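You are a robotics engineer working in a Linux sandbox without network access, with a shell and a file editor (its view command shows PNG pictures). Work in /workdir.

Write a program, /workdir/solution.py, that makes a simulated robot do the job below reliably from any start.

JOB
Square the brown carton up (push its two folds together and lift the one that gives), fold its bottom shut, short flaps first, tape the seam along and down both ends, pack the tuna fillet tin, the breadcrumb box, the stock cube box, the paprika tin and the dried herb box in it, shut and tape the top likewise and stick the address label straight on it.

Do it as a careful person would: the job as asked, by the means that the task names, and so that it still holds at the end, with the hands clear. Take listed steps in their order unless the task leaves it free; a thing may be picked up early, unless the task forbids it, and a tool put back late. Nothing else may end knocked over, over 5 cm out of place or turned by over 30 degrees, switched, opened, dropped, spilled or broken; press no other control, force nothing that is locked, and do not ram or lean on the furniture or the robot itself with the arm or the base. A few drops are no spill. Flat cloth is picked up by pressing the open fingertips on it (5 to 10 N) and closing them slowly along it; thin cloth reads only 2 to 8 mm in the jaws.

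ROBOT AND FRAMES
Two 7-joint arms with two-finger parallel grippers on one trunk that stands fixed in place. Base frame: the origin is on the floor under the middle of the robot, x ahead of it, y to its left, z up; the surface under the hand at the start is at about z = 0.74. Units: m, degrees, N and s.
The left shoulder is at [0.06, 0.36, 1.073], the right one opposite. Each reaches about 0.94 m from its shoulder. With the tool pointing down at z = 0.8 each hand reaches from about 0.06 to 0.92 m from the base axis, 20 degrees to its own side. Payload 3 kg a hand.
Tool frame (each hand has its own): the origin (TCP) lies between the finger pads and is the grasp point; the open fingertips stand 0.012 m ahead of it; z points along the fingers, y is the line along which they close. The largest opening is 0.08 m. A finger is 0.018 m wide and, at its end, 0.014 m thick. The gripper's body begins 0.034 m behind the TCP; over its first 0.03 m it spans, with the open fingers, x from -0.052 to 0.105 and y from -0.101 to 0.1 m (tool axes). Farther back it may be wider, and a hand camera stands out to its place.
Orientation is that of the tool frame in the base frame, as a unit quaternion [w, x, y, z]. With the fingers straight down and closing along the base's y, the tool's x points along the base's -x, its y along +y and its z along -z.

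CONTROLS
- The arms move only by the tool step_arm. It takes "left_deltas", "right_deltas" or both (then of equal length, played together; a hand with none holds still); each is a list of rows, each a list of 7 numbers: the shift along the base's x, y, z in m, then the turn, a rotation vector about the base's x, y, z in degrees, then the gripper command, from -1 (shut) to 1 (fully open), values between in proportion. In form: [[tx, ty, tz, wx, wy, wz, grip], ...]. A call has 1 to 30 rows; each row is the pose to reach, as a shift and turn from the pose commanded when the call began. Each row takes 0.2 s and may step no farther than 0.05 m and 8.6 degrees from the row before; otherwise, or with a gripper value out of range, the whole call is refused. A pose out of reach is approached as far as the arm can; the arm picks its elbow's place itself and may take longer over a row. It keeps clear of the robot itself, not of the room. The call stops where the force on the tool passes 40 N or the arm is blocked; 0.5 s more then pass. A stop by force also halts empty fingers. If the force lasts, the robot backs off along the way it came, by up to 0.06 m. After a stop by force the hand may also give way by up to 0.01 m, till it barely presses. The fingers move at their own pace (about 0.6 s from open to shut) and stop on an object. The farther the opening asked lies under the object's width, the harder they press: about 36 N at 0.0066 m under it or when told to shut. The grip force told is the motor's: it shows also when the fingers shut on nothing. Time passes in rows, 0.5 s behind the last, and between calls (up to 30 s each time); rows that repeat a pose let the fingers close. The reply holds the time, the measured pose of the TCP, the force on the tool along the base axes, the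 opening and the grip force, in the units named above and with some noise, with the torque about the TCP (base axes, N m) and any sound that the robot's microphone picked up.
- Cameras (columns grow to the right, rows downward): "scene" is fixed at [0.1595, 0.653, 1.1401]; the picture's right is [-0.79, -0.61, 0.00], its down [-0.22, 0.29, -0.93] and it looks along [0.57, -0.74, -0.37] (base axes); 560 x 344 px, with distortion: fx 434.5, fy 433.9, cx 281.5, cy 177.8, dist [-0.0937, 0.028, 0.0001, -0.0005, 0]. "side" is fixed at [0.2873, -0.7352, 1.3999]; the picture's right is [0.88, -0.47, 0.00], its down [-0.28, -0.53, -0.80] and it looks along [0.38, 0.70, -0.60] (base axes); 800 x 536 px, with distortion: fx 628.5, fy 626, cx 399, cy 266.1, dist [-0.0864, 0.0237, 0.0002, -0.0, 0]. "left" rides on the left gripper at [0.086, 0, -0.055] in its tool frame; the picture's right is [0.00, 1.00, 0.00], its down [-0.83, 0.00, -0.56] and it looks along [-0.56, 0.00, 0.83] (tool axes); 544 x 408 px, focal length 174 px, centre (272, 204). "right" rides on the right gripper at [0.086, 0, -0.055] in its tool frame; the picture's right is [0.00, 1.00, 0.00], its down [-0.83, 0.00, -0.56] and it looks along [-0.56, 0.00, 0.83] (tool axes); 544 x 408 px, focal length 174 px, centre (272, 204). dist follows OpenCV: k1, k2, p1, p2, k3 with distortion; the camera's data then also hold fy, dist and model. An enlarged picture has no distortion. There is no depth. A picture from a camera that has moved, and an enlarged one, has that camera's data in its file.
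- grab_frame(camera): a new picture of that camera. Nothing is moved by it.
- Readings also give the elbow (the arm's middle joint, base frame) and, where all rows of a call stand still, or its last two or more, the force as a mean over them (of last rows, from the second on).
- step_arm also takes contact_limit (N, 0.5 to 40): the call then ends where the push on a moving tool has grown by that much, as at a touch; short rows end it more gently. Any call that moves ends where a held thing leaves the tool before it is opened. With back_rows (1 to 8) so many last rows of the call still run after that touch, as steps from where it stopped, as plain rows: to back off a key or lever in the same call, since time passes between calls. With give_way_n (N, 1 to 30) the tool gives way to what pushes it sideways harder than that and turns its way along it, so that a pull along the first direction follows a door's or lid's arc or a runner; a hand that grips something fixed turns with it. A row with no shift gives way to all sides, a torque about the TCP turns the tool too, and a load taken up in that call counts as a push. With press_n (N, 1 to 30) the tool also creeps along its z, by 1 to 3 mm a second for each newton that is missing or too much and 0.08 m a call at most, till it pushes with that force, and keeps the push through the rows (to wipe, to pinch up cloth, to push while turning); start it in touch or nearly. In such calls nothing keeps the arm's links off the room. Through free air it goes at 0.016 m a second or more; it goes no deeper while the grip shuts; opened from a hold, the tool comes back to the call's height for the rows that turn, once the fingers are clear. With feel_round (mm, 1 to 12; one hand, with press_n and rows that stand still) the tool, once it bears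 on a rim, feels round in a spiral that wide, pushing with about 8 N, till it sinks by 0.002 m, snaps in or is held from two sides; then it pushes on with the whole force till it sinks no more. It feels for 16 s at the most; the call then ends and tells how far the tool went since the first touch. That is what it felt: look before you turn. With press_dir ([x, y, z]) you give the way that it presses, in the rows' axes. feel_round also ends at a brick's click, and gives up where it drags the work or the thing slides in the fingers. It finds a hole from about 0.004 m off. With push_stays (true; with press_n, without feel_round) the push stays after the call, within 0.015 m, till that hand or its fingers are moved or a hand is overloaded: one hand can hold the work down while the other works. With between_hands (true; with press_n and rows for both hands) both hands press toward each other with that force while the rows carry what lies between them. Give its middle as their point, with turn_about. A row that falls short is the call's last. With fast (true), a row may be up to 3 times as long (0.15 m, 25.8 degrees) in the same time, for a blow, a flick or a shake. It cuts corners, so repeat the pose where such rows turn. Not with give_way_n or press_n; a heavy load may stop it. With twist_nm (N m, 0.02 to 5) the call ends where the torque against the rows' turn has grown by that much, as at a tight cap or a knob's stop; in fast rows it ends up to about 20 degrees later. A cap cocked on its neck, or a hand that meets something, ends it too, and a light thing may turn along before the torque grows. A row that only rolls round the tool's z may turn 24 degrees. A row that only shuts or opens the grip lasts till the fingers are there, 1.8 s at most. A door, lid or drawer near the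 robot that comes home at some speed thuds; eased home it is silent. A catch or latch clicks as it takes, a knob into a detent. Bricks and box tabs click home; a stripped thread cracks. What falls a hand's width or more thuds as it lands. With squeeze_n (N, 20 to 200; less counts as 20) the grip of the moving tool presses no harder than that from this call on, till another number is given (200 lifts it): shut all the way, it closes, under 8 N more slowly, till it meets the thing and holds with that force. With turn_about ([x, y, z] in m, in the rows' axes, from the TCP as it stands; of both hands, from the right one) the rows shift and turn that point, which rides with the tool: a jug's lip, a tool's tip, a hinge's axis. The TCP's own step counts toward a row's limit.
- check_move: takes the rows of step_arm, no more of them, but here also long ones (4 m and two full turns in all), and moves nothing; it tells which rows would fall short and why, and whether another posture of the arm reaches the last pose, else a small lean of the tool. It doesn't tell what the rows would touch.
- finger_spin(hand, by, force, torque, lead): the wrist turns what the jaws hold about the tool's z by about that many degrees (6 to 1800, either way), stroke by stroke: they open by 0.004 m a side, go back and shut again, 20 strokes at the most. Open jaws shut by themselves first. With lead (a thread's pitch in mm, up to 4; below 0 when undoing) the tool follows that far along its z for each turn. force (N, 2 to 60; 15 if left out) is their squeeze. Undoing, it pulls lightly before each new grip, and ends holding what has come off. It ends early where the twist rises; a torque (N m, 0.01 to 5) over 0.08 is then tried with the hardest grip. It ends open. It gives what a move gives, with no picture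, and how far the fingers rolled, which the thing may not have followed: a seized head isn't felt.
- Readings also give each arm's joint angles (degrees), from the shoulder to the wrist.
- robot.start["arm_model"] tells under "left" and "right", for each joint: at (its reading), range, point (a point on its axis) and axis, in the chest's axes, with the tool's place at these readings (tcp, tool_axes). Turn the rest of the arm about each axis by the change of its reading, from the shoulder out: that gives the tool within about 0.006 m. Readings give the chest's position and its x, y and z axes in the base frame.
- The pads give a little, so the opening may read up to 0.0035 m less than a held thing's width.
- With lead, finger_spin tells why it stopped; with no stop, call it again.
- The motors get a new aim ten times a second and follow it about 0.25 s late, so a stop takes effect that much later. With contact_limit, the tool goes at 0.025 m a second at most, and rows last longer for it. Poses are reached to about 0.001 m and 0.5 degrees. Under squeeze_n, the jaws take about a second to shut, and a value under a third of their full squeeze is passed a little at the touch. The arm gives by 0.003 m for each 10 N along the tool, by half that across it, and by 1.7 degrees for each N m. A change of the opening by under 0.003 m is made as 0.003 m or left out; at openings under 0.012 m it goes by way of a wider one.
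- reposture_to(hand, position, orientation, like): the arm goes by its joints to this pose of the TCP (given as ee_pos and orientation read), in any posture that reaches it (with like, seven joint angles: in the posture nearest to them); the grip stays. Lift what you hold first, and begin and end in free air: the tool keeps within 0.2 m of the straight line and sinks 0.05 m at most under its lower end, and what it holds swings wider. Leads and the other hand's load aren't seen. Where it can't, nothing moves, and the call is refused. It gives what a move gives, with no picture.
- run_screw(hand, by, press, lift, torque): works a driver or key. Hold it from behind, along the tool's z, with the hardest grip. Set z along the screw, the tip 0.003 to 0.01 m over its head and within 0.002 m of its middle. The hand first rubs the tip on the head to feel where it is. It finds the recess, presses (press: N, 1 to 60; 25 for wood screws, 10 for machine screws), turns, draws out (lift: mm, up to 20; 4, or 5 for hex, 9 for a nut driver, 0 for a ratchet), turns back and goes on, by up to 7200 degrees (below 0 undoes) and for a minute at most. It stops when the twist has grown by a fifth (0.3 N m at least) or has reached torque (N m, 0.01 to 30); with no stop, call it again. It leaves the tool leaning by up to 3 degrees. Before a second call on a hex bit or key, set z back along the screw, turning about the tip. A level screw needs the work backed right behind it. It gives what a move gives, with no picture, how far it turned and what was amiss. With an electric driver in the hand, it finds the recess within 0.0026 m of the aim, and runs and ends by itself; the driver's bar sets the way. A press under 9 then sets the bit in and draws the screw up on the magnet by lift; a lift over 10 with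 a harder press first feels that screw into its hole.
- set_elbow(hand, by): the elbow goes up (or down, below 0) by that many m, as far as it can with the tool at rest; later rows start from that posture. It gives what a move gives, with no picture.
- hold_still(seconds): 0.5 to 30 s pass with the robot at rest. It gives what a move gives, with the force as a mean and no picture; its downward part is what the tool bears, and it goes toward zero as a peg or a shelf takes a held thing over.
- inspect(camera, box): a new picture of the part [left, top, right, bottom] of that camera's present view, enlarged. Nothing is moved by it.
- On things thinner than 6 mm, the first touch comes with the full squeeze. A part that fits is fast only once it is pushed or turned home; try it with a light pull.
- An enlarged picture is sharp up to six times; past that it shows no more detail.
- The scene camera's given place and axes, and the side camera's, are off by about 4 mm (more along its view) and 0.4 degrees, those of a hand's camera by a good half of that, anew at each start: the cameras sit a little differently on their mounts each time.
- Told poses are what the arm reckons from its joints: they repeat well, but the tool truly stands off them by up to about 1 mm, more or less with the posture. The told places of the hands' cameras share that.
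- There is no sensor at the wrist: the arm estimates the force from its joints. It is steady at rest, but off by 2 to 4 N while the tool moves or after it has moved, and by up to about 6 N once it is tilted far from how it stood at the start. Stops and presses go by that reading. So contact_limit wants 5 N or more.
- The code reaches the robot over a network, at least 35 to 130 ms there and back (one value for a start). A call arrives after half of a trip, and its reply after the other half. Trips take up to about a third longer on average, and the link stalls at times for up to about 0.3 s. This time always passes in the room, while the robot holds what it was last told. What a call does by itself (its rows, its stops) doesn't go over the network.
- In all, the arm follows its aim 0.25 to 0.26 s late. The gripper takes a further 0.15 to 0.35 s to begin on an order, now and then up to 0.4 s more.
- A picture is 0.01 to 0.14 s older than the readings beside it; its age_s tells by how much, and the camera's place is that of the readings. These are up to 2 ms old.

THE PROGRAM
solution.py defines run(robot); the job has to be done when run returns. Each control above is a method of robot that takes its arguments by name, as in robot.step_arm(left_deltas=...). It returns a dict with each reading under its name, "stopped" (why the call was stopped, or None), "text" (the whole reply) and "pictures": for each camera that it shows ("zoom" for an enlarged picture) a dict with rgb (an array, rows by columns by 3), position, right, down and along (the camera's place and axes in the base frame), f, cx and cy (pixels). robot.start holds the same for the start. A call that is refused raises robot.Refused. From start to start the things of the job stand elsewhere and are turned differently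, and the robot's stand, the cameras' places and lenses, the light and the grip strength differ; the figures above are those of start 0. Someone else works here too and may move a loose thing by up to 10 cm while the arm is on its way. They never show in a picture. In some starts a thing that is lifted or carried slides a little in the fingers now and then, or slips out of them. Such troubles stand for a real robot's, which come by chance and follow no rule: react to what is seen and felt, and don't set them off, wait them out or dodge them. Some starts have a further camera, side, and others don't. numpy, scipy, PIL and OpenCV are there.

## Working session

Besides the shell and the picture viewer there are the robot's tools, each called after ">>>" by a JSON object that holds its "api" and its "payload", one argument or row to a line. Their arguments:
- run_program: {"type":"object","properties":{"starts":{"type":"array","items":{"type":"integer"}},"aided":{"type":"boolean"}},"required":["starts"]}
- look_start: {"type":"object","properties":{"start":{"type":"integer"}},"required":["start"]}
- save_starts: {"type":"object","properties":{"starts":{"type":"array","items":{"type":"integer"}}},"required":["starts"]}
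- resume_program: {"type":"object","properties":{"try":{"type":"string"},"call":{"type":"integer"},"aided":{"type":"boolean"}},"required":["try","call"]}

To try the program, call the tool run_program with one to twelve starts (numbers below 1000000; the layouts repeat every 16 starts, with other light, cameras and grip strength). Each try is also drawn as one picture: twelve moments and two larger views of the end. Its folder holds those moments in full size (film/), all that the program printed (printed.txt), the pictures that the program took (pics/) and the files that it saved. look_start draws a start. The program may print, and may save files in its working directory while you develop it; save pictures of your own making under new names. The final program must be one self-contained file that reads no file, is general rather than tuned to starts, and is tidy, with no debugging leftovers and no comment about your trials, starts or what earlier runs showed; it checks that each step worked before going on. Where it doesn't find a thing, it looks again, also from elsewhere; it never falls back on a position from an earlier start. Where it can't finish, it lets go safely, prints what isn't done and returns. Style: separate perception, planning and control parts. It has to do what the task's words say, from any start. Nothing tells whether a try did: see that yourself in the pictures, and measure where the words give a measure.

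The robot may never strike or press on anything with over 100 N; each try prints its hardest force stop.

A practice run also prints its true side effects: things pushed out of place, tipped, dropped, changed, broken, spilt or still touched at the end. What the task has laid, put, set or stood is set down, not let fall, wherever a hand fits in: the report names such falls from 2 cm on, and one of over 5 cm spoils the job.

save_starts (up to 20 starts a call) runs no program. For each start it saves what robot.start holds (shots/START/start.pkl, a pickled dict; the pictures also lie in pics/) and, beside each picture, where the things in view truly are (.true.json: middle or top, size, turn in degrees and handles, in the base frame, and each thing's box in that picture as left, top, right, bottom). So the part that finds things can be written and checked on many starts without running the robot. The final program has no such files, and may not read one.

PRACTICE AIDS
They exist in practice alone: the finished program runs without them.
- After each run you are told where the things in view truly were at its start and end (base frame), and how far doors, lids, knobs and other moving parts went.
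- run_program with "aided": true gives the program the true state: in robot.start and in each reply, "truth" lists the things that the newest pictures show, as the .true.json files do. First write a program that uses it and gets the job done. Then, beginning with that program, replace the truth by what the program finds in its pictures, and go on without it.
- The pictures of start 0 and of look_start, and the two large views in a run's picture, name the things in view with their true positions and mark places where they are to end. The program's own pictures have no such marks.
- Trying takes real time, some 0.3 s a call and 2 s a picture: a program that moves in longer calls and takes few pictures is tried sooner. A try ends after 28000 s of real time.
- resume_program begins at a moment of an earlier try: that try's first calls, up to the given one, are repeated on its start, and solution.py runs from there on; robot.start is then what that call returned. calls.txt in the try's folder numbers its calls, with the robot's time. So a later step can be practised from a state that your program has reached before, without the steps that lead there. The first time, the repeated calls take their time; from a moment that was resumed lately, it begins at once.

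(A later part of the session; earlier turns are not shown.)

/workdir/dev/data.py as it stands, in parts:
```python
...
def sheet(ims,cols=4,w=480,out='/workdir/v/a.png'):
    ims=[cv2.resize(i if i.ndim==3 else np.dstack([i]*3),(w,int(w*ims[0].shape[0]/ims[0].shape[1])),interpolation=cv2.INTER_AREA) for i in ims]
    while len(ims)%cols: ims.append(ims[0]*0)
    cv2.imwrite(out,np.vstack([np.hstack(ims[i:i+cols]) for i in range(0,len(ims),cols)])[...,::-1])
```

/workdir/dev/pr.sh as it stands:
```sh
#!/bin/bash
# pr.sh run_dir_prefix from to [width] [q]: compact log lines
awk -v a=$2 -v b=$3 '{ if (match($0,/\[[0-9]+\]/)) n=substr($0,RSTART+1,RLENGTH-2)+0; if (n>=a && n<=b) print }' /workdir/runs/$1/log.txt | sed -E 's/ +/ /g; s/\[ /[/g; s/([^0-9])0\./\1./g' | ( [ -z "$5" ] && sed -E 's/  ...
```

```bash
cd /workdir && cat src/b_perception.py
```

```text
# =============================================================================
# Perception
# =============================================================================

WOOD = np.array([0.418, 0.335, 0.247])      # shares of red, green and blue in the bench
# Each colour is a stretch, from pale to deep, in the plane of
# (red less blue, green less their mean), both as shares of the sum.
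COLOURS = {
    "blue": ((-0.045, -0.003), (-0.32, -0.012)),
    "yellow": ((0.075, 0.020), (0.38, 0.095)),
    "green": ((0.000, 0.028), (-0.03, 0.220)),
    "red": ((0.045, -0.020), (0.55, -0.200)),
    "purple": ((-0.018, -0.032), (-0.14, -0.200)),
    "brown": ((0.150, 0.001), (0.23, 0.001)),
    "orange": ((0.330, -0.008), (0.55, -0.030)),
    "mat": ((-0.045, 0.055), (-0.075, 0.070)),
    "grey": ((-0.020, 0.000), (0.02, 0.000)),
}
PACKAGING = dict(zip(GOODS, ("blue", "yellow", "green", "red", "purple")))
FRINGES = {"red": "purple", "yellow": "green", "green": "mat"}      # colour: whose blurred rim mimics it


def morph(mask, operation, size):
    kernel = cv2.getStructuringElement(cv2.MORPH_ELLIPSE, (size, size))
    return cv2.morphologyEx(mask.astype(np.uint8), operation, kernel) > 0


def hulls(mask, least_area):
    contours = cv2.findContours(mask.astype(np.uint8), cv2.RETR_EXTERNAL, cv2.CHAIN_APPROX_SIMPLE)[0]
    return [cv2.convexHull(c)[:, 0].astype(float) for c in contours if cv2.contourArea(c) >= least_area]


def white_balance(picture):
    """Gains that give the bench its true colour and a brightness of one half."""
    rgb = picture["rgb"].astype(np.float32) / 255
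    hue, saturation, value = cv2.split(cv2.cvtColor(rgb, cv2.COLOR_RGB2HSV))
    wood = rgb[(hue > 15) & (hue < 50) & (saturation > 0.28) & (saturation < 0.6) & (value > 0.25)]
    if len(wood) < 2000:
        return np.ones(3, np.float32)
    total = wood.sum(axis=1, keepdims=True)
    return (WOOD / np.median(wood / total, axis=0) * 1.5 / np.median(total)).astype(np.float32)


class View:
    """A picture of a hand's camera, with its geometry and its colours."""

    def __init__(self, picture, gains, mount):
        self.picture = picture
        self.focal = picture["f"]
        self.middle = np.array([picture["cx"], picture["cy"]]) - 0.5
        self.origin, self.axes = self.placed(mount)
        rgb = cv2.GaussianBlur(picture["rgb"].astype(np.float32) / 255 * gains, (0, 0), 0.7)
        red, green, blue = cv2.split(rgb)
        total = red + green + blue + 0.01
        self.shape = total.shape
        self.brightness = total / 3
        warm, leafy = (red - blue) / total, (green - (red + blue) / 2) / total * 2.5
        self.warm, self.leafy, self.deep_red = warm, leafy, (warm > 0.12) & (leafy < -0.17)
        self.greener = 3 * (green - red * WOOD[1] / WOOD[0])        # than wood or cardboard, in light or shade
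        self.tone = np.dstack([self.greener, 2 * (blue - red * WOOD[2] / WOOD[0]), self.brightness])
        self.unlike = {}
        for colour, ((x0, y0), (x1, y1)) in COLOURS.items():
            x, y, dx, dy = warm - x0, leafy - y0 * 2.5, x1 - x0, (y1 - y0) * 2.5
            depth = np.clip((x * dx + y * dy) / (dx * dx + dy * dy), 0, 1)
            self.unlike[colour] = np.hypot(x - depth * dx, y - depth * dy)
        self.least_unlike = np.min(list(self.unlike.values()), axis=0)
        self.white = (self.brightness > 0.55) & (self.unlike["grey"] < 0.07)

    def placed(self, mount):
        """The camera's place and axes, given the shift and turn of its mount."""
        axes = np.array([self.picture[name] for name in ("right", "down", "along")])
        turn = Rotation.from_rotvec(np.radians(mount[3:])).as_matrix()
        return np.array(self.picture["position"]) + mount[:3] @ axes, turn @ axes

    def pixels(self, points, mount=None):
        origin, axes = (self.origin, self.axes) if mount is None else self.placed(mount)
        local = (points - origin) @ axes.T
        return self.middle + self.focal * local[..., :2] / np.maximum(local[..., 2:], 1e-2)

    def on_plane(self, pixels, z):
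        rays = (np.asarray(pixels, float) - self.middle) / self.focal @ self.axes[:2] + self.axes[2]
        return self.origin + rays * (z - self.origin[2]) / np.minimum(rays[..., 2:], -1e-3)

    def scale(self, points):
        """Pixels per metre at these points."""
        return self.focal / np.maximum((points - self.origin) @ self.axes[2], 1e-2)

    def shows(self, pixels, margin=0):
        return np.all((pixels >= margin) & (pixels <= np.array(self.shape[::-1]) - 1 - margin), axis=-1)

    def sample(self, image, pixels):
        places = pixels.reshape(len(pixels), -1, 2).astype(np.float32)
        values = cv2.remap(image.astype(np.float32), places, None, cv2.INTER_LINEAR)
        return values.reshape(pixels.shape[:-1] + image.shape[2:])

    def mask(self, colour):
        return (self.unlike[colour] <= self.least_unlike) & (self.brightness > 0.1)

    def share(self, colour, points):
        """How much of each of these points shows this colour."""
        return self.sample(self.mask(colour), self.pixels(points))

    def outlines(self, colour, least_area):
        """The convex outlines of the patches of one colour."""
        mask = self.mask(colour)
        if colour in FRINGES:
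            mask &= ~morph(morph(self.mask(FRINGES[colour]), cv2.MORPH_OPEN, 5), cv2.MORPH_DILATE, 7)
        mask |= self.white & morph(morph(mask, cv2.MORPH_OPEN, 3), cv2.MORPH_DILATE, 9)       # print and gloss
        core = morph(morph(mask, cv2.MORPH_CLOSE, 3), cv2.MORPH_OPEN, 5)
        rim = self.unlike[colour] < np.minimum(self.unlike["brown"], self.unlike["mat"])
        return hulls(morph(core, cv2.MORPH_CLOSE, 9) | (morph(core, cv2.MORPH_DILATE, 5) & rim), least_area)

    def inside(self, outline):
        return cv2.fillConvexPoly(np.zeros(self.shape, np.uint8), outline.astype(np.int32), 1) > 0

    def covered(self, box):
        """The part of the picture that a box takes up."""
        return self.inside(cv2.convexHull(self.pixels(box.corners()).astype(np.float32))[:, 0])

    def edges_near(self, ends, reach, image):
        """For short strokes in the picture: their normals, the offset of the best edge and its strength."""
        tangents = ends[:, 1] - ends[:, 0]
        tangents /= np.linalg.norm(tangents, axis=1, keepdims=True) + 1e-9
        normals = tangents[:, ::-1] * [1, -1]
        offsets = np.arange(-reach - 1.5, reach + 1.6, 0.5)
        places = ends[:, :1] + normals[:, None] * offsets[:, None]
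        profile = np.mean([self.sample(image, places + tangents[:, None] * slide) for slide in (-3, -1, 1, 3)], axis=0)
        steps = np.linalg.norm((profile[:, 6:] - profile[:, :-6]).reshape(len(ends), len(offsets) - 6, -1), axis=2)
        best = np.argmax(steps * (1 - 0.4 * (offsets[3:-3] / reach) ** 2), axis=1)
        return normals, offsets[3:-3][best], steps.max(axis=1) * self.shows(places[:, [0, -1]], 3).all(axis=1)


def fit_box(view, outline, size, height_spread=0.0, shaded=0.0):
    """The box of this size that fits an outline, which may lack this share of its sides; and the misfit in metres."""
    angles = np.arange(0, 360, 10)
    directions = np.array([cos(angles), sin(angles)])
    extent = (outline @ directions).max(axis=0)

    def box_of(values):
        return Box(at_height(values, TABLE + size[2] / 2 + height_spread * abs(values[3])), values[2], size)

    def misfit(values):
        corners = box_of(values).corners()
        reach = view.pixels(corners) @ directions
        whole, top = reach.max(axis=0), reach[1::2].max(axis=0)
        excess = whole - extent - shaded * np.clip(whole - extent, 0, whole - top)
        return np.r_[excess / view.scale(corners[1]) * 1000, values[3]]

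    rough = view.on_plane(outline.mean(axis=0), TABLE + size[2] / 2)
    best = min((least_squares(misfit, (*rough[:2], yaw, 0.1), loss="soft_l1", x_scale=(0.01, 0.01, 10, 1), max_nfev=25)
                for yaw in (0, 60, 120)), key=lambda result: result.cost)
    return box_of(best.x), np.sqrt(np.mean(best.fun ** 2)) / 1000


def fit_edges(views, images, strokes_of, start, spread, reaches, least_step, seen_at=None):
    """Pull a model onto the edges in pictures; gives its parameters and the share of strokes that found an edge.

    strokes_of(parameters) gives for each view the pixels of both ends of short strokes along the model's edges,
    seen_at(parameters) those of them that should show, and spread how far each parameter may be off.
    """
    start, spread = np.array(start, float), np.array(spread, float)
    parameters, support = start, 0.0
    for reach in reaches:
        matches, expected = [], 0
        seen = seen_at(parameters) if seen_at else [True] * len(views)
        for view, image, ends, wanted in zip(views, images, strokes_of(parameters), seen):
            chosen = np.flatnonzero(wanted & view.shows(ends[:, 0], reach + 5))
            normals, offsets, steps = view.edges_near(ends[chosen] if len(chosen) else ends[:1], reach, image)
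            found = np.flatnonzero(steps[:len(chosen)] > least_step)
            targets = ends[chosen[found], 0] + normals[found] * offsets[found, None]
            matches.append((chosen[found], normals[found], targets))
            expected += len(chosen)

        def misfits(values):
            return np.concatenate([np.sum((ends[chosen, 0] - targets) * normals, axis=1)
                                   for ends, (chosen, normals, targets) in zip(strokes_of(values), matches)])

        weights = 0.4 / np.sqrt(1 + (misfits(parameters) / (0.4 * reach)) ** 2)
        scaled = least_squares(lambda v: np.r_[misfits(start + v * spread) * weights, v],
                               (parameters - start) / spread, loss="soft_l1", f_scale=0.5, max_nfev=4).x
        parameters = start + scaled * spread
        support = np.sum(np.abs(misfits(parameters)) < 2) / max(expected, 1)
    return parameters, support


def rectangle_strokes(centre, yaw, size, count=24):
    corners = centre + (np.array([[-1, -1, 0], [1, -1, 0], [1, 1, 0], [-1, 1, 0]]) * [*size, 0] / 2) @ rotation(Z, yaw).T
    sides = np.roll(corners, -1, axis=0) - corners
    shares = np.linspace(0.05, 0.95, count)[:, None] + [0, 0.01]
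    return (corners[:, None, None] + sides[:, None, None] * shares[..., None]).reshape(-1, 2, 3)


Gun = namedtuple("Gun", "hub yaw")
Seat = namedtuple("Seat", "sag sink slide")     # how far the gun has turned, and slid along the fingers and its handle


def find_mat(view):
    """The middle of the cutting mat, roughly."""
    cell = 0.005
    points = grid(np.arange(0.3, 1.1, cell), np.arange(-0.9, 0.5, cell), MAT)
    cover = cv2.boxFilter(view.share("mat", points), -1, tuple(round(side / cell) for side in MAT_SIZE[::-1]),
                          borderType=cv2.BORDER_CONSTANT)
    return points[cover >= 0.99 * cover.max()].mean(axis=0) if cover.max() > 0.12 else None


def calibrate_mounts(views, hands, mat):
    """How each hand's camera sits on its mount, from how the views disagree about the mat; and the mat's middle."""
    def mounts_of(values):
        return dict(zip(HANDS, values[5:].reshape(2, 6)))

    def strokes_of(values):
        strokes = rectangle_strokes(at_height(values, MAT - 0.001), values[2], values[3:5], 40)
        return [view.pixels(strokes, mounts_of(values)[hand]) for view, hand in zip(views, hands)]

    values, _ = fit_edges(views, [np.clip(view.greener, 0, 0.6) for view in views], strokes_of,
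                          np.r_[mat[:2], 0, MAT_SIZE, np.zeros(12)],
                          [0.03, 0.03, 2, 0.0015, 0.0015] + [0.002, 0.002, 0.003, 0.2, 0.2, 0.2] * 2,
                          (14, 10, 6, 4, 3, 2, 2), 0.15)
    return mounts_of(values), at_height(values, MAT)


def find_good(view, name, thorough=False):
    """The packet of this name on the bench; a thorough search also finds it on its side or on top of something."""
    length, width, height = GOODS[name]
    found = []
    for outline in view.outlines(PACKAGING[name], 60):
        middle = view.on_plane(outline.mean(axis=0), TABLE + height / 2)
        area = cv2.contourArea(outline.astype(np.float32)) / view.scale(middle) ** 2
        inside = view.inside(outline)
        coloured = view.mask(PACKAGING[name])[inside]
        if not (0.4 < area / (length * width) < 5 and middle[0] < WORKTOP[1] and view.shows(outline, 2).all()
                and coloured.mean() > 0.25 and np.mean(coloured | view.white[inside]) > 0.6
                and np.median(view.brightness[inside]) > 0.22):
            continue
        found.append(fit_box(view, outline, GOODS[name], shaded=0.3))
        if thorough and found[-1][1] > 0.002:
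            found.append(fit_box(view, outline, GOODS[name], shaded=0.7))
        if thorough and found[-1][1] > 0.002:
            for size in ((length, width, height), (length, height, width), (width, height, length)):
                box, misfit = fit_box(view, outline, size, 0.03, 0.7)
                found.append((box, 1.5 * misfit + 0.001))
    box, misfit = min(found, key=lambda item: item[1], default=(None, 1))
    return box if misfit < 0.0045 else None


def find_gun(view):
    """The tape gun on the bench, by the red hub of its roll and its red handle."""
    cell = 0.004
    points = grid(np.arange(0.45, 1.0, cell), np.arange(-1.0, 0.3, cell), GUN_TOP)
    radii = np.hypot(*np.mgrid[-12:13, -12:13]) * cell
    disc, ring = radii < HUB - cell, (radii > HUB + cell) & (radii < ROLL - cell)
    likeness = cv2.filter2D(view.sample(view.deep_red, view.pixels(points)), -1, disc / disc.sum() - ring / ring.sum())
    if likeness.max() < 0.8:
        return None
    angles = np.arange(0, 360, 10)[:, None] + [0, 1]
    rim = np.stack([cos(angles), sin(angles), 0 * angles], axis=-1) * HUB
    values, _ = fit_edges([view], [view.greener], lambda v: [view.pixels(at_height(v, GUN_TOP) + rim)],
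                          points[likeness > 0.97 * likeness.max()].mean(axis=0)[:2], (0.01, 0.01), (8, 4, 3), 0.08)
    hub = at_height(values, GUN_TOP)
    handle = grid(np.linspace(-0.055, 0.035, 19), np.linspace(-0.014, 0.014, 15), 0) + HANDLE_FROM_HUB
    yaws = np.arange(-90, 90, 0.5)
    cover = view.sample(view.deep_red, view.pixels(np.array([hub + handle @ rotation(Z, yaw).T for yaw in yaws]))).mean(axis=(1, 2))
    if cover.max() < 0.4:
        return None
    return Gun(hub, np.average(yaws, weights=np.maximum(cover - 0.6 * cover.max(), 0)))


def find_seat(view, tool):
    """How the gun sits in the hand that took this picture, by the edges and ends of its handle."""
    red = cv2.GaussianBlur(morph(view.deep_red, cv2.MORPH_CLOSE, 15).astype(np.float32), (0, 0), 1)
    edges = np.array([[[x + step, side * 0.0105, -0.008] for step in (0, 0.001)]
                      for side in (-1, 1) for x in np.linspace(0.02, 0.088, 30)])
    stations = np.arange(-0.055, 0.09, 0.0005)

    def pixels_of(points, values):
        held = points @ (rotation(Y, values[0]) @ rotation(Z, values[3])).T + [0, values[2], values[1]]
        return view.pixels(tool.point + held @ tool.frame.T)

    def along_handle(image, values):
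        return view.sample(image, pixels_of(grid(stations, np.linspace(-0.004, 0.004, 7), -0.0105), values)).mean(axis=1)

    shown = stations[along_handle(red, np.zeros(4)) > 0.5]
    if len(shown) < 20:
        return None
    if shown.max() < 0.08:
        return Seat(0, 0, HANDLE_ENDS[1] - shown.max())
    values, support = fit_edges([view], [red], lambda v: [pixels_of(edges, v)], np.zeros(4), (8, 0.01, 0.003, 4),
                                (40, 25, 12, 6, 3), 0.4)
    leafy = along_handle(view.leafy, values)[stations < 0.01]
    front = stations[5 + np.argmax(leafy[:-10] - leafy[10:])]
    return Seat(*values[:2], max(HANDLE_ENDS[0] - front, 0)) if support > 0.6 else None


def find_label(view, z):
    """The address label, lying level at this height; its yaw points away from the robot."""
    def strokes_of(values):
        return [view.pixels(rectangle_strokes(at_height(values, z), values[2], LABEL))]

    for outline in hulls(morph(morph(view.white, cv2.MORPH_CLOSE, 7), cv2.MORPH_OPEN, 15), 400):
        corners = cv2.boxPoints(cv2.minAreaRect(view.on_plane(outline, z)[:, :2].astype(np.float32) * 1000)) / 1000
        short, long = sorted(np.diff(corners[:3], axis=0), key=np.linalg.norm)
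        if abs(np.linalg.norm(long) - LABEL[0]) < 0.02 and abs(np.linalg.norm(short) - LABEL[1]) < 0.02:
            values, support = fit_edges([view], [view.tone], strokes_of, [*corners.mean(axis=0), yaw_of(long)],
                                        (0.01, 0.01, 10), (8, 4, 3), 0.06)
            label = Box(at_height(values, z), wrap(values[2], 180), (*LABEL, 0.001))
            rims = [view.pixels(rectangle_strokes(label.centre, label.yaw, np.add(LABEL, grown))) for grown in (-0.008, 0.016)]
            within, beyond = (view.sample(view.white, rim).mean() for rim in rims)
            if support > 0.6 and within > 0.7 and beyond < 0.2 and view.shows(rims[1]).all():
                return label
    return None


class Clutter:
    """Whatever else stands on the bench. Its height is not seen, so wide things count as tall."""
    CELL = 0.004

    def __init__(self, mat):
        self.points = grid(np.arange(0.52, 0.98, self.CELL), mat[1] + np.arange(0.05, 0.75, self.CELL), TABLE)
        self.taken = np.zeros(self.points.shape[:2], bool)
        self.gap = np.ones(self.taken.shape)

    def update(self, view, known):
        """Take in the part of the bench that this view shows, leaving out the known boxes."""
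        other = morph((view.unlike["brown"] > 0.07) | (view.brightness < 0.24), cv2.MORPH_OPEN, 3)
        for box in known:
            other &= ~view.covered(replace(box, size=tuple(np.add(box.size, 0.016))))
        other = morph(other, cv2.MORPH_CLOSE, 9)
        levels = [view.pixels(self.points + Z * height) for height in (0.01, 0.025)]
        taken = np.all([view.sample(other, pixels) > 0.5 for pixels in levels], axis=0)
        self.taken = morph(np.where(view.shows(levels[0]) & view.shows(levels[1]), taken, self.taken), cv2.MORPH_OPEN, 5)
        inward, outward = (cv2.distanceTransform(mask.astype(np.uint8), cv2.DIST_L2, 3) for mask in (self.taken, ~self.taken))
        self.gap = (np.minimum(outward, 100) - inward) * self.CELL

    def distance(self, points):
        cells = np.clip(np.round((points - self.points[0, 0])[..., :2] / self.CELL), 0, np.subtract(self.gap.shape, 1))
        gap = self.gap[cells[..., 0].astype(int), cells[..., 1].astype(int)]
        return np.maximum(gap, points[..., 2] - TABLE - np.maximum(0.056, -gap))


def panel_strokes():
    """Short strokes along the edges of a panel, in its own half-edges, and the two faces that meet at each."""
    strokes, faces = [], []
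    for axis, count in ((0, 14), (1, 7)):
        for side, face, place in product((-1, 1), (-1, 1), np.linspace(-0.88, 0.88, count)):
            direction, first, second = np.eye(3)[axis], np.eye(3)[1 - axis] * side, Z * face
            strokes.append([first + second + direction * (place + step) for step in (0, 0.02)])
            faces.append([first, second])
    return np.array(strokes), np.array(faces)


PANEL_STROKES, PANEL_FACES = panel_strokes()


def carton_strokes(carton):
    panels = carton.panels()
    return (panels[:, None, None, 0] + np.einsum("sek,pkd->psed", PANEL_STROKES, panels[:, 1:])).reshape(-1, 2, 3)


def carton_outline(carton, eye):
    """Which of the carton's strokes stand out against something well behind them, seen from this point."""
    panels, points = carton.panels(), carton_strokes(carton)[:, 0]
    normals = np.einsum("sek,pkd->psed", PANEL_FACES, panels[:, 1:]).reshape(-1, 2, 3)
    normals /= np.linalg.norm(normals, axis=2, keepdims=True)
    rays = (points - eye) / np.linalg.norm(points - eye, axis=1, keepdims=True)
    facing = np.einsum("sed,sd->se", normals, rays)
    outward = normals.sum(axis=1) - rays * facing.sum(axis=1, keepdims=True)
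    probes = points + 0.004 * outward / (np.linalg.norm(outward, axis=1, keepdims=True) + 1e-9) + 0.012 * rays
    inverses = np.linalg.inv(panels[:, 1:])
    starts = np.einsum("pd,pdk->pk", eye - panels[:, 0], inverses)[:, None]
    spans = np.einsum("sd,pdk->psk", probes - eye, inverses) + 1e-12
    low, high = (-np.sign(spans) - starts) / spans, (np.sign(spans) - starts) / spans
    blocked = low.max(axis=2) < np.minimum(high.min(axis=2), 1)
    return (facing[:, 0] * facing[:, 1] < 0) & ~blocked.any(axis=0)


def place_carton(views, guess, mat, yaw_range):
    """Where a carton of this shape best covers the brown on the mat and none of the green."""
    shrink, weights = 4, []
    for view in views:
        weight = view.covered(mat_box(mat)) * ((view.mask("brown") | view.mask("orange")) * 1.0 - view.mask("mat"))
        weights.append(cv2.resize(weight, None, fx=1 / shrink, fy=1 / shrink, interpolation=cv2.INTER_AREA))
    panels = guess.panels()
    quads = panels[:, None, 0] + np.array([[-1, -1], [1, -1], [1, 1], [-1, 1]]) @ panels[:, 1:3] - guess.centre

    def cover(move):
        moved = guess.centre + at_height(move, 0) + quads @ rotation(Z, move[2]).T
        total = 0.0
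        for view, weight in zip(views, weights):
            canvas = np.zeros(weight.shape, np.uint8)
            for quad in ((view.pixels(moved) + 0.5) / shrink - 0.5) * 16:
                cv2.fillConvexPoly(canvas, quad.astype(np.int32), 1, shift=4)
            total += np.sum(weight * canvas) / weight.size
        return total - 0.02 * np.hypot(*move[:2])

    def climb(move):
        for steps in np.outer((8, 4, 2, 1), (0.002, 0.002, 1)):
            for _ in range(6):
                better = max([move, *(move + np.diag(steps)), *(move - np.diag(steps))], key=cover)
                if better is move:
                    break
                move = better
        return move

    shifts = np.linspace(-0.1, 0.1, 7)
    moves = sorted(np.array(list(product(shifts, shifts, np.arange(-yaw_range, yaw_range + 1, 15)))), key=cover)
    move = max(map(climb, [np.zeros(3), *moves[-3:]]), key=cover)
    return replace(guess, x=guess.x + move[0], y=guess.y + move[1], yaw=guess.yaw + move[2])


def fit_carton(views, guess, skew_spread, fold_spread):
    """The carton that fits the edges in the pictures, from a close guess; and the share of its outline found."""
    def carton_of(values):
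        return replace(guess, x=values[0], y=values[1], yaw=values[2], skew=values[3], flaps=tuple(values[4:]))

    def strokes_of(values):
        strokes = carton_strokes(carton_of(values))
        return [view.pixels(strokes) for view in views]

    values, support = fit_edges(views, [view.tone for view in views], strokes_of,
                                [guess.x, guess.y, guess.yaw, guess.skew, *guess.flaps],
                                [0.01, 0.01, 4, skew_spread, *[fold_spread] * 4], (12, 8, 5, 3), 0.05,
                                lambda values: [carton_outline(carton_of(values), view.origin) for view in views])
    return carton_of(values), support


def outline_score(views, carton):
    """How many strokes of the carton's outline lie on an edge, less those that do not."""
    strokes, score = carton_strokes(carton), 0.0
    for view in views:
        ends = view.pixels(strokes[carton_outline(carton, view.origin)])
        ends = ends[view.shows(ends[:, 0], 10)]
        if len(ends):
            score += np.sum(np.minimum(view.edges_near(ends, 4, view.tone)[2] / 0.08, 1) - 0.6)
    return score


def find_carton(views, guess, mat, unsure=(), skew_spread=3):
    """The carton, anywhere on the mat and with the unsure flaps at any fold; and the share of its outline found."""
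    fit = partial(fit_carton, views, skew_spread=skew_spread, fold_spread=15 if unsure else 1)
    carton, support = max(map(fit, (guess, place_carton(views, guess, mat, 45))), key=lambda found: found[1])
    for name in unsure:
        carton = max((carton.with_folds(**{name: fold}) for fold in range(-96, 91, 6)), key=partial(outline_score, views))
    return fit(carton) if unsure else (carton, support)


def across_strip(view, image, stations, across):
    """What an image shows at these stations of the tape's lane, and on the card to either side."""
    return (view.sample(image, view.pixels(stations[:, None] + np.outer(offsets, across))).mean(axis=1)
            for offsets in ((-0.012, 0.012), (0.036, 0.044), (-0.036, -0.044)))


def seam_is_taped(views, carton):
    stations, taped = carton.lid + np.outer(np.linspace(-0.1, 0.1, 21), carton.along), []
    for view in views:
        lane, *sides = across_strip(view, view.tone, stations, carton.across)
        taped.append(np.min([np.linalg.norm(lane - side, axis=1) for side in sides], axis=0) > 0.15)
    return np.any(taped, axis=0).mean() > 0.9


def end_is_taped(view, carton, name):
    middle, outward, _, _ = carton.wall(name)
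    lane, *sides = across_strip(view, view.warm, middle + outward * BOARD / 2 + np.outer((0.032, 0.015), Z), carton.slant)
    return np.all(lane - np.max(sides, axis=0) > 0.06)


def lies_in(view, carton, name):
    """Whether the packet of this name shows inside the open carton."""
    cell = 0.004
    floor = grid(np.arange(-0.105, 0.105, cell), np.arange(-0.07, 0.07, cell), 0) @ rotation(Z, carton.yaw).T
    shown = morph(view.share(PACKAGING[name], carton.centre + floor) > 0.5, cv2.MORPH_OPEN, 3)
    return shown.sum() * cell ** 2 > 0.15 * GOODS[name][0] * GOODS[name][1]
```

```bash
cd /workdir && cat runs/081_start0/printed.txt | tail -20; dev/pr.sh 081_start0 100 175 220; sed -n 262,282p src/e_job.py
```

```text
[36] !! drop in stand_up 4 at [ 0.694 -0.279  1.033]
[39] Could not stand the carton on end: the held thing left the tool.
[116] !! drop in lay_tape 1 at [ 0.6   -0.434  1.12 ]
[117] Trying again: stopped in row 3 (left hand): the force on the tool passed its limit at 40 N (the readings are from after the stop); the commanded pose is now the measured one.
[151] Trying again: the tape does not take.
[165] Could not shut and tape the bottom: the tape gun is not to be seen.
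[180] Could not shut and tape the bottom: the tape gun is not to be seen.
[194] Could not shut and tape the bottom: the tape gun is not to be seen.
 [100] fold_long_flap R p[.687 -.256 .928] F[-1 -2 6] o60 g0 
 [101] shut_long_flaps R p[.687 -.255 .926] F[-3 -2 11] o60 g0 
 [102] shut_long_flaps L p[.571 -.219 .928] F[1 -2 2] o60 g1 
 [103] shut_long_flaps L p[.571 -.219 .925] F[0 0 9] o60 g0 
 [104] shut_long_flaps R p[.685 -.412 1.019] F[0 2 0] o60 g0 
 [105] locate R p[.647 -.395 1.096] F[2 1 0] o80 g0 
 [106] locate R p[.641 -.392 1.11 ] F[1 1 0] o80 g0 
 LOCATE [107] seen (.6372,-.2245) yaw -.8 skew 90.9 flaps [90 90 90 90] s.90 | true (.6360,-.2240) yaw -1.0 skew 91.0 flaps [90 90 90 90]
 [108] search R p[.66 -.51 1.05] F[0 2 0] o80 g0 
 find_gun [109] Gun(hub=array([.778, -.525, .79 ]), yaw=np.float64(.43830313520872366))
 [110] take_gun R p[.695 -.551 .921] F[-1 1 -1] o50 g0 
 find_gun [111] Gun(hub=array([.779, -.524, .79 ]), yaw=np.float64(.5208469233345708))
 [112] take_gun R p[.706 -.549 .816] F[2 1 0] o50 g0 
 [113] take_gun R p[.706 -.549 .77 ] F[0 0 2] o50 g0 
 [114] take_gun R p[.705 -.549 .771] F[-1 1 4] o22 g36 
 [115] take_gun R p[.705 -.549 1.021] F[1 1 -5] o22 g36 
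 [116] lay_tape R p[.6 -.435 1.119] F[0 1 -5] o22 g36 
!! drop in lay_tape 1 at [.6 -.434 1.12 ]
 [117] lay_tape R p[.6 -.435 1.12 ] F[1 2 -1] o36 g0 heard: thud stopped in row 3 (left hand): the force on the tool passed its limit at 40 N (the readings
Trying again: stopped in row 3 (left hand): the force on the tool passed its limit at 40 N (the readings are from after the stop); the commanded pose is now the measured one.
 [118] put_gun_down R p[.597 -.634 1.24 ] F[1 1 -2] o36 g0 
 [119] put_gun_down R p[.6 -.435 1.149] F[0 0 0] o36 g0 
 find_seat [120] None
 [121] put_gun_down R p[.706 -.549 .791] F[-1 2 2] o0 g28 
 [122] put_gun_down R p[.706 -.549 .77 ] F[1 1 0] o0 g28 
 [123] put_gun_down R p[.706 -.549 .77 ] F[1 1 0] o50 g0 
 [124] put_gun_down R p[.706 -.549 1.05 ] F[0 2 0] o50 g0 
 [125] locate R p[.637 -.395 1.11 ] F[-1 1 0] o80 g0 
 LOCATE [126] seen (.6368,-.2223) yaw .4 skew 90.4 flaps [90 90 90 85] s.83 | true (.6360,-.2225) yaw .0 skew 90.4 flaps [90 86 90 87]
 [127] search R p[.66 -.511 1.05 ] F[0 2 0] o80 g0 
 find_gun [128] Gun(hub=array([.601, -.368, .79 ]), yaw=np.float64(58.11738313906078))
 [129] take_gun R p[.579 -.452 .921] F[0 -1 0] o50 g0 
 find_gun [130] Gun(hub=array([.601, -.367, .79 ]), yaw=np.float64(58.38655168669705))
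 [131] take_gun R p[.585 -.443 .817] F[0 0 0] o50 g0 
 [132] take_gun R p[.585 -.443 .771] F[1 1 2] o50 g0 
 [133] take_gun R p[.585 -.443 .771] F[2 1 2] o22 g36 
 [134] take_gun R p[.584 -.443 1.021] F[1 0 -4] o22 g36 
 [135] lay_tape R p[.6 -.434 1.12 ] F[1 2 -5] o22 g36 
 [136] lay_tape R p[.794 -.255 1.118] F[-1 2 -7] o22 g37 
 find_seat [137] [2.365 -.004 . ]
 [138] roll R p[.793 -.22 1.05 ] F[1 2 1] o23 g36 
 [139] roll R p[.785 -.221 1.051] F[3 2 1] o22 g36 
 [140] roll R p[.783 -.221 1.051] F[2 2 3] o22 g36 
 [141] roll R p[.781 -.221 1.051] F[2 2 2] o22 g36 
 [142] roll R p[.779 -.221 1.052] F[3 2 1] o22 g35 
 [143] roll R p[.777 -.221 1.051] F[3 2 1] o22 g35 
 [144] roll R p[.776 -.221 1.051] F[3 2 2] o22 g36 
 [145] roll R p[.774 -.221 1.052] F[2 2 4] o22 g36 
 [146] roll R p[.773 -.221 1.061] F[2 1 -6] o22 g36 
 [147] roll R p[.774 -.22 1.08 ] F[0 2 -6] o22 g36 
 [148] roll R p[.773 -.221 1.08 ] F[0 2 -6] o22 g36 
 [149] roll R p[.771 -.22 1.079] F[1 2 -6] o22 g36 
 [150] roll R p[.769 -.221 1.08 ] F[2 2 -8] o22 g36 
 [151] roll R p[.768 -.221 1.079] F[2 1 -7] o22 g36 
Trying again: the tape does not take.
 [152] put_gun_down R p[.769 -.42 1.2 ] F[1 4 -6] o22 g36 
 [153] put_gun_down R p[.738 -.424 1.19 ] F[0 3 -2] o0 g28 stopped in row 5 (right hand): the held thing left the tool; the commanded pose is now the
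 [154] put_gun_down R p[.738 -.424 1.19 ] F[0 3 -2] o50 g0 
 [155] put_gun_down R p[.738 -.423 1.05 ] F[0 1 0] o50 g0 
 [156] locate R p[.637 -.393 1.11 ] F[2 1 -2] o80 g0 
 LOCATE [157] seen (.6371,-.2230) yaw .4 skew 90.3 flaps [90 89 90 83] s.88 | true (.6360,-.2235) yaw .0 skew 90.3 flaps [89 83 89 84]
 [158] search R p[.66 -.511 1.05 ] F[0 2 0] o80 g0 
 find_gun [159] None
 [160] search R p[.66 -.4 1.05] F[0 1 0] o80 g0 
 find_gun [161] None
 [162] search R p[.66 -.601 1.05 ] F[0 0 1] o80 g0 
 find_gun [163] None
 [164] search R p[.66 -.28 1.05] F[0 -1 -1] o80 g0 
 find_gun [165] None
Could not shut and tape the bottom: the tape gun is not to be seen.
 [166] let_go L p[.535 -.186 1.009] F[0 -2 -1] o60 g0 
 [167] let_go L p[.64 .619 1.09 ] F[-1 0 0] o60 g0 
 [168] let_go R p[.64 -.621 1.081] F[1 3 0] o80 g0 
 [169] locate L p[.637 -.054 1.121] F[-1 0 1] o80 g0 R p[.637 -.392 1.11 ] F[0 -1 0] o80 g0 
 [172] locate L p[.637 .046 1.12 ] F[0 0 0] o80 g0 
 LOCATE [172] seen (.6364,-.2231) yaw .0 skew 90.0 flaps [-89 60 76 52] s.75 | true (.6355,-.2225) yaw 1.0 skew 89.9 flaps [87 52 87 52]
 [173] search R p[.66 -.51 1.05] F[1 1 1] o80 g0 
 find_gun [174] None
 [175] search R p[.66 -.4 1.05] F[0 -1 1] o80 g0 
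    def looks_taped(self):
        carton = self.locate(replace(self.carton, flaps=(90,) * 4))
        taped = seam_is_taped(self.views, carton)
        for name in ("near", "far") if taped else ():
            self.arms.travel({"right": over_end(carton, name)}, carton.lid[2] + 0.15)
            wall = Box(carton.wall(name)[0] + Z * 0.02, carton.yaw, (0.03, WIDTH, DEPTH))
            taped &= end_is_taped(self.eyes.zoom("right", wall.corners()), carton, name)
        self.arms.park("right")
        return taped

    def return_gun(self):
        """If the gun has been moved, see that it lies where it was taken from."""
        for _ in range(3) if self.gun_home else ():
            self.look_for_gun()
            if np.linalg.norm(self.gun.hub - self.gun_home.hub) < 0.025 and abs(self.gun.yaw - self.gun_home.yaw) < 12:
                self.gun_home = None
                break
            self.take_gun()
            self.put_gun_down()
        expect(self.gun_home is None, "the tape gun is not back in its place")
```

View /workdir/runs/081_start0/film.png

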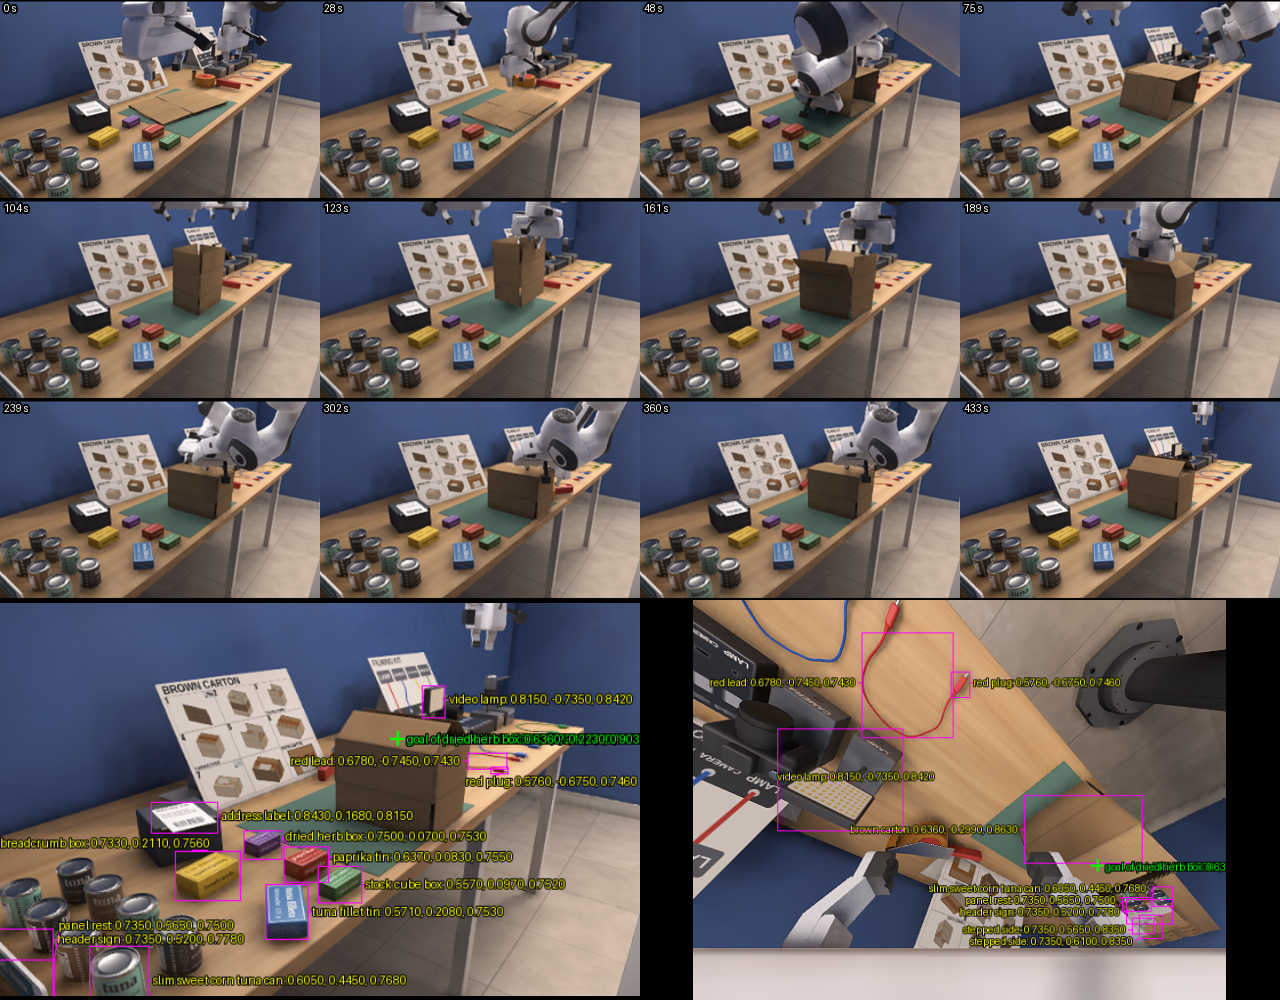

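```bash
cd /workdir && ls runs/081_start0/pics | tail -40 | tr '\n' ' '; cat dev/data.py; cat dev/e1.py 2>/dev/null | head -5; ls dev; cat build.py
```

```text
160_zoom.json 160_zoom.png 162_zoom.json 162_zoom.png 171_right.json 171_right.png 192_zoom.json 192_zoom.png 194_zoom.json 194_zoom.png 196_zoom.json 196_zoom.png 199_zoom.json 199_zoom.png 201_zoom.json 201_zoom.png 206_zoom.json 206_zoom.png 207_zoom.json 207_zoom.png 211_zoom.json 211_zoom.png 213_zoom.json 213_zoom.png 215_zoom.json 215_zoom.png 217_zoom.json 217_zoom.png 222_zoom.json 222_zoom.png 223_zoom.json 223_zoom.png 226_zoom.json 226_zoom.png 228_zoom.json 228_zoom.png 230_zoom.json 230_zoom.png 232_zoom.json 232_zoom.png import pickle,glob,cv2,numpy as np
def survey(s):
    f=glob.glob(f'/workdir/runs/05[89]_start{s}/data.pkl')[0]
    return {t:(p,T,r) for t,p,T,r in pickle.load(open(f,'rb'))}
def sheet(ims,cols=4,w=480,out='/workdir/v/a.png'):
    ims=[cv2.resize(i if i.ndim==3 else np.dstack([i]*3),(w,int(w*ims[0].shape[0]/ims[0].shape[1])),interpolation=cv2.INTER_AREA) for i in ims]
    while len(ims)%cols: ims.append(ims[0]*0)
    cv2.imwrite(out,np.vstack([np.hstack(ims[i:i+cols]) for i in range(0,len(ims),cols)])[...,::-1])
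rest=arms.aim['right']
def pic(tag):
    job.eyes.wide('right'); t=TRUTH.get('red tape gun'); print('  ',tag,t and (t['centre'],t['tilt'],t['foot_top_z']),arms.reading['right_wrist_torque'],arms.reading['right_grasp_force'],arms.reading['right_opening'])
for dx,dz in ((0,0),(0.004,0),(0.004,0.005),(0.004,-0.005),(0.004,-0.009),(0.004,0.009)):
    arms.grip('right',0.05); g=shifted(rest,X*dx+Z*dz)._replace(opening=0.05)
__pycache__
colstat.py
data.py
e.py
e1.py
ed.py
ends.py
kin.py
layouts.py
lib.py
moved.py
ortho.py
pr.sh
reach1.py
reach2.py
src.py
steps.py
t_a.py
t_cal.py
t_cal2.py
t_cal3.py
t_clut.py
t_col.py
t_draw.py
t_end.py
t_flat.py
t_fold.py
t_g2.py
t_g3.py
t_goods.py
t_gun.py
t_hand.py
t_hand2.py
t_in.py
t_loc.py
t_mat.py
t_p12.py
t_pack.py
t_pinch.py
t_plan.py
t_q7.py
t_roll.py
t_sq.py
t_tape.py
t_why.py
tail.py
"""python build.py            -> final solution.py
   python build.py 'args'     -> with the dev tail, calling dev_run(robot, args)"""
import glob,sys
s=''.join(open(f).read() for f in sorted(glob.glob('/workdir/src/*.py')))
if len(sys.argv)>1: s+=open('/workdir/dev/tail.py').read()+f'\ndef run(robot): dev_run(robot, {sys.argv[1]})\n'
if len(sys.argv)>2: s+='\ndef experiment(job):\n    arms=job.arms\n'+''.join('    '+l for l in open(sys.argv[2]))
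compile(s,'solution.py','exec'); open('/workdir/solution.py','w').write(s); print(len(s.splitlines()),'lines')
```

```bash
cd /workdir && cat dev/tail.py; cd dev; python -c "
from data import *
ims=[cv2.imread(f'/workdir/runs/081_start0/pics/{n}_zoom.png')[...,::-1] for n in (160,194,196,199)]
sheet(ims,2,600)"; cd ..; cat runs/081_start0/calls.txt | sed -n 185,200p | cut -c1-150
```

```text
# ------------------------------ dev tail ------------------------------
import pickle, time as _time
np.set_printoptions(precision=3, suppress=True, linewidth=200)
DATA = []; TRUTH = {}; CALLS = [0]
_print = print; LOG = open('log.txt', 'w')
def print(*a, **k):
    _print(*a, file=LOG, flush=True)
    if a and str(a[0]).startswith(('Could', 'Trying', 'FINISHED', 'Not done', '!!')): _print(f'[{CALLS[0]}]', *a)
class Spy:
    def __init__(s, r): s.r = r; s.start = r.start; s.Refused = r.Refused
    def __getattr__(s, n):
        def f(**k):
            CALLS[0] += 1
            out = getattr(s.r, n)(**k)
            if n in ('inspect', 'grab_frame'):
                TRUTH.clear(); TRUTH.update({t['name']: t for t in out.get('truth', [])})
                s.pic = next(iter(out['pictures'].values()))
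            elif n in ('step_arm', 'reposture_to', 'set_elbow'):
                import traceback
                who = [f.name for f in traceback.extract_stack() if hasattr(Job, f.name)]
                H = [h for h in HANDS if h + '_deltas' in k or k.get('hand') == h]
                o = ' '.join(f"{h[0].upper()} p{np.array(out[h+'_ee_pos'])} F{np.round(out[h+'_wrist_force']).astype(int)} o{out[h+'_opening']*1000:.0f} g{out[h+'_grasp_force']:.0f} q{','.join(str(round(q)) for q in out[h+'_joint angles'])}" for h in H)
                ex = [l[:150] for l in out['text'].splitlines() if l.startswith('heard') or 'out of reach' in l or 'itself' in l]
                print(f"  [{CALLS[0]}] {who[-1] if who else ''} {o}", *ex, (out['stopped'] or '')[:90])
            return out
        return f
def true_carton(T, guess):
    F = {k.split()[2] + ' ' + k.split()[3]: t for k, t in T.items() if k.startswith('brown carton') and k.endswith('flap')}
    if 'brown carton' not in T: return None
    C = T['brown carton']; f = np.array(C['centre'])
    sk = T['brown carton right wall']['now'] if 'brown carton right wall' in T else (180 - T['brown carton back wall']['now'] if 'brown carton back wall' in T else None)
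    if sk is None: return None
    u = heading(C['yaw'])
    if C['tilt'] < 30:
        m = f + u * WIDTH / 2 * cos(sk)
        return Carton(m[0], m[1], C['yaw'], sk, lying=True)
    on_flaps = f[2] > 0.83; end = 'bottom' if on_flaps else 'top'
    piv = {k.split()[0]: np.array(t['pivot']) for k, t in F.items()}
    for k, t in F.items():
        if k.endswith(end): piv[k.split()[0]] = np.array(t['pivot'])
    piv['front'] = f
    if 'brown carton back wall' in T: piv['back'] = np.array(T['brown carton back wall']['centre'])
    m = (piv['front'] + piv['back']) / 2 if 'back' in piv else (piv['left'] + piv['right']) / 2
    yaw = wrap(C['yaw'], 180)
    s = (piv['front'] - m) * [1, 1, 0]; s = unit(s) * np.sign(s[1])
    sk = sk if (heading(yaw) @ s > 0) == (sk < 90) else 180 - sk
    folds = list(guess.flaps)
    for k, t in F.items():
        if k.endswith(end):
            d = np.array(t['pivot']) - m
            name = ('left' if d[1] > 0 else 'right') if k.split()[0] in ('front', 'back') else ('far' if d[0] > 0 else 'near')
            folds[WALLS.index(name)] = t['now']
    return Carton(m[0], m[1], yaw, sk, on_flaps=on_flaps, flaps=tuple(folds))
SUPPORT = [0]; _fit = fit_carton
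def fit_carton(*a, **k):
    r = _fit(*a, **k); SUPPORT[0] = r[1]; return r
_fc = find_carton
def find_carton(*a, **k):
    r = _fc(*a, **k); SUPPORT[0] = r[1]; return r
def noisy(f):
    def g(*a, **k):
        r = f(*a, **k); print(f'   {f.__name__} [{CALLS[0]}]', np.array(r) if isinstance(r, Seat) else r); return r
    return g
find_seat, seam_is_taped, end_is_taped, lies_in, find_gun = map(noisy, (find_seat, seam_is_taped, end_is_taped, lies_in, find_gun))
def show(c):
    return 'None' if c is None else f"({c.x:.4f},{c.y:.4f}) yaw {c.yaw:.1f} skew {c.skew:.1f} flaps {np.round(c.flaps).astype(int)}"
def injector(job, drops):
    '''drops: list of (method name, nth play in it, share of its rows): the held thing is let fall there.'''
    import traceback; orig = job.arms.play; counts = {}
    def play(rows, options):
        who = [f.name for f in traceback.extract_stack() if hasattr(Job, f.name)][-1]
        counts[who] = counts.get(who, 0) + 1
        for name, n, share in drops:
            if name == who and n == counts[who]:
                orig(rows[:max(1, round(share * len(rows)))], options); hand = next(iter(rows[0])); a = job.arms.aim[hand]
                print(f'!! drop in {who} {n} at', a.point)
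                orig([{hand: a._replace(opening=min(job.arms.pose(hand).opening + 0.014, 0.08))}] * 6, {})
                if 'label' in who: orig([{hand: job.arms.aim[hand]._replace(point=a.point - a.frame[:, 2] * k * 0.01)} for k in (1, 2, 3, 3, 3)], {})
                orig([{hand: job.arms.aim[hand]._replace(opening=0.0)}] * 4, {})
                raise Stalled('the held thing left the tool')
        return orig(rows, options)
    job.arms.play = play
def dev_run(robot, first=0, last=99, oracle=False, save=True, setup=None, drops=None):
    spy = Spy(robot); job = Job(spy); pics = []
    for name in ('wide', 'zoom'):
        def wrapit(orig):
            def f(hand, *a):
                v = orig(hand, *a); import traceback
                who = [f.name for f in traceback.extract_stack() if hasattr(Job, f.name)]
                pics.append(dict(TRUTH))
                if save: DATA.append(dict(call=CALLS[0], who=who, hand=hand, picture=v.picture, truth=dict(TRUTH), mount=job.eyes.mounts[hand], gains=job.eyes.gains[hand], pose=tuple(job.arms.pose(hand)), mat=job.mat))
                return v
            return f
        setattr(job.eyes, name, wrapit(getattr(job.eyes, name)))
    def spy_locate(orig):
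        def f(*a, **k):
            pics.clear(); n = len(DATA); guess = a[0] if a else Carton(0, 0, 0)
            try: c = orig(*a, **k)
            except Stalled as e:
                if not oracle: raise
                print('   locate stalled', e); c = None
            T = {}
            for t in pics: T.update(t)
            t = true_carton(T, guess) if T else None
            if T and t is None or (T and not t.lying and sum(k.endswith('flap') for k in T) < 4 and oracle):
                spy.grab_frame(camera='scene'); T.update(TRUTH); t = true_carton(T, guess)
            print(f'   LOCATE [{CALLS[0]}] seen', show(c), f's{SUPPORT[0]:.2f} | true', show(t))
            for d in DATA[n:]: d['guess'] = guess.__dict__; d['true'] = t and t.__dict__; d['group'] = n
            if oracle and t: job.carton = c = t
            return c
        return f
    job.locate = spy_locate(job.locate); job.locate_flat = spy_locate(job.locate_flat)
    if setup: setup(job)
    if drops:
        key = next(t for t in robot.start['truth'] if t['name'] == 'brown carton')['centre']
        chosen = min(drops, key=lambda k: np.hypot(k[0] - key[0], k[1] - key[1])); chosen = drops[chosen]
        last = chosen[0]; injector(job, chosen[1:])
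    t0 = _time.time()
    try:
        if 'experiment' in globals(): experiment(job)
        steps = job.steps()
        for i, (title, step) in list(enumerate(steps))[first:last + 1]:
            print(f'== {i} {title} [{CALLS[0]}] t={job.arms.reading["t"]} real {_time.time()-t0:.0f}')
            pickle.dump(dict(mat=job.mat, mounts=job.eyes.mounts, gains=job.eyes.gains, carton=job.carton and job.carton.__dict__, gun=job.gun and tuple(job.gun), goods=list(job.goods)), open(f'state{i}.pkl', 'wb'))
            if not job.attempt(title, step): break
        else:
            if first < 99: job.let_go(); print('FINISHED', CALLS[0])
    finally:
        if save: pickle.dump(DATA, open('data.pkl', 'wb'))
        print('\n'.join(['.' * 150] * 0))
def resumed(path, park=False):
    def setup(job):
        S = pickle.load(open(path, 'rb')); job.mat = S['mat']; job.eyes.mounts = S['mounts']; job.eyes.gains = S['gains']
        job.carton = S['carton'] and Carton(**S['carton']); job.gun = Gun(*S['gun'])
        for h in HANDS:
            if job.arms.reading[h + '_grasp_force'] > 3: job.arms.aim[h] = job.arms.aim[h]._replace(opening=0.0)
        job.goods = dict.fromkeys(S['goods']); job.clutter = Clutter(job.mat)
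        if park:
            for h in HANDS: job.arms.park(h)
    return setup
185 406.9 s inspect
186 414.6 s step_arm
187 418.6 s step_arm
188 418.7 s inspect
189 420.3 s step_arm
190 420.4 s inspect
191 422.6 s step_arm
192 422.6 s inspect
193 425.2 s step_arm
194 425.3 s inspect
195 430.3 s step_arm
196 433.1 s step_arm
```

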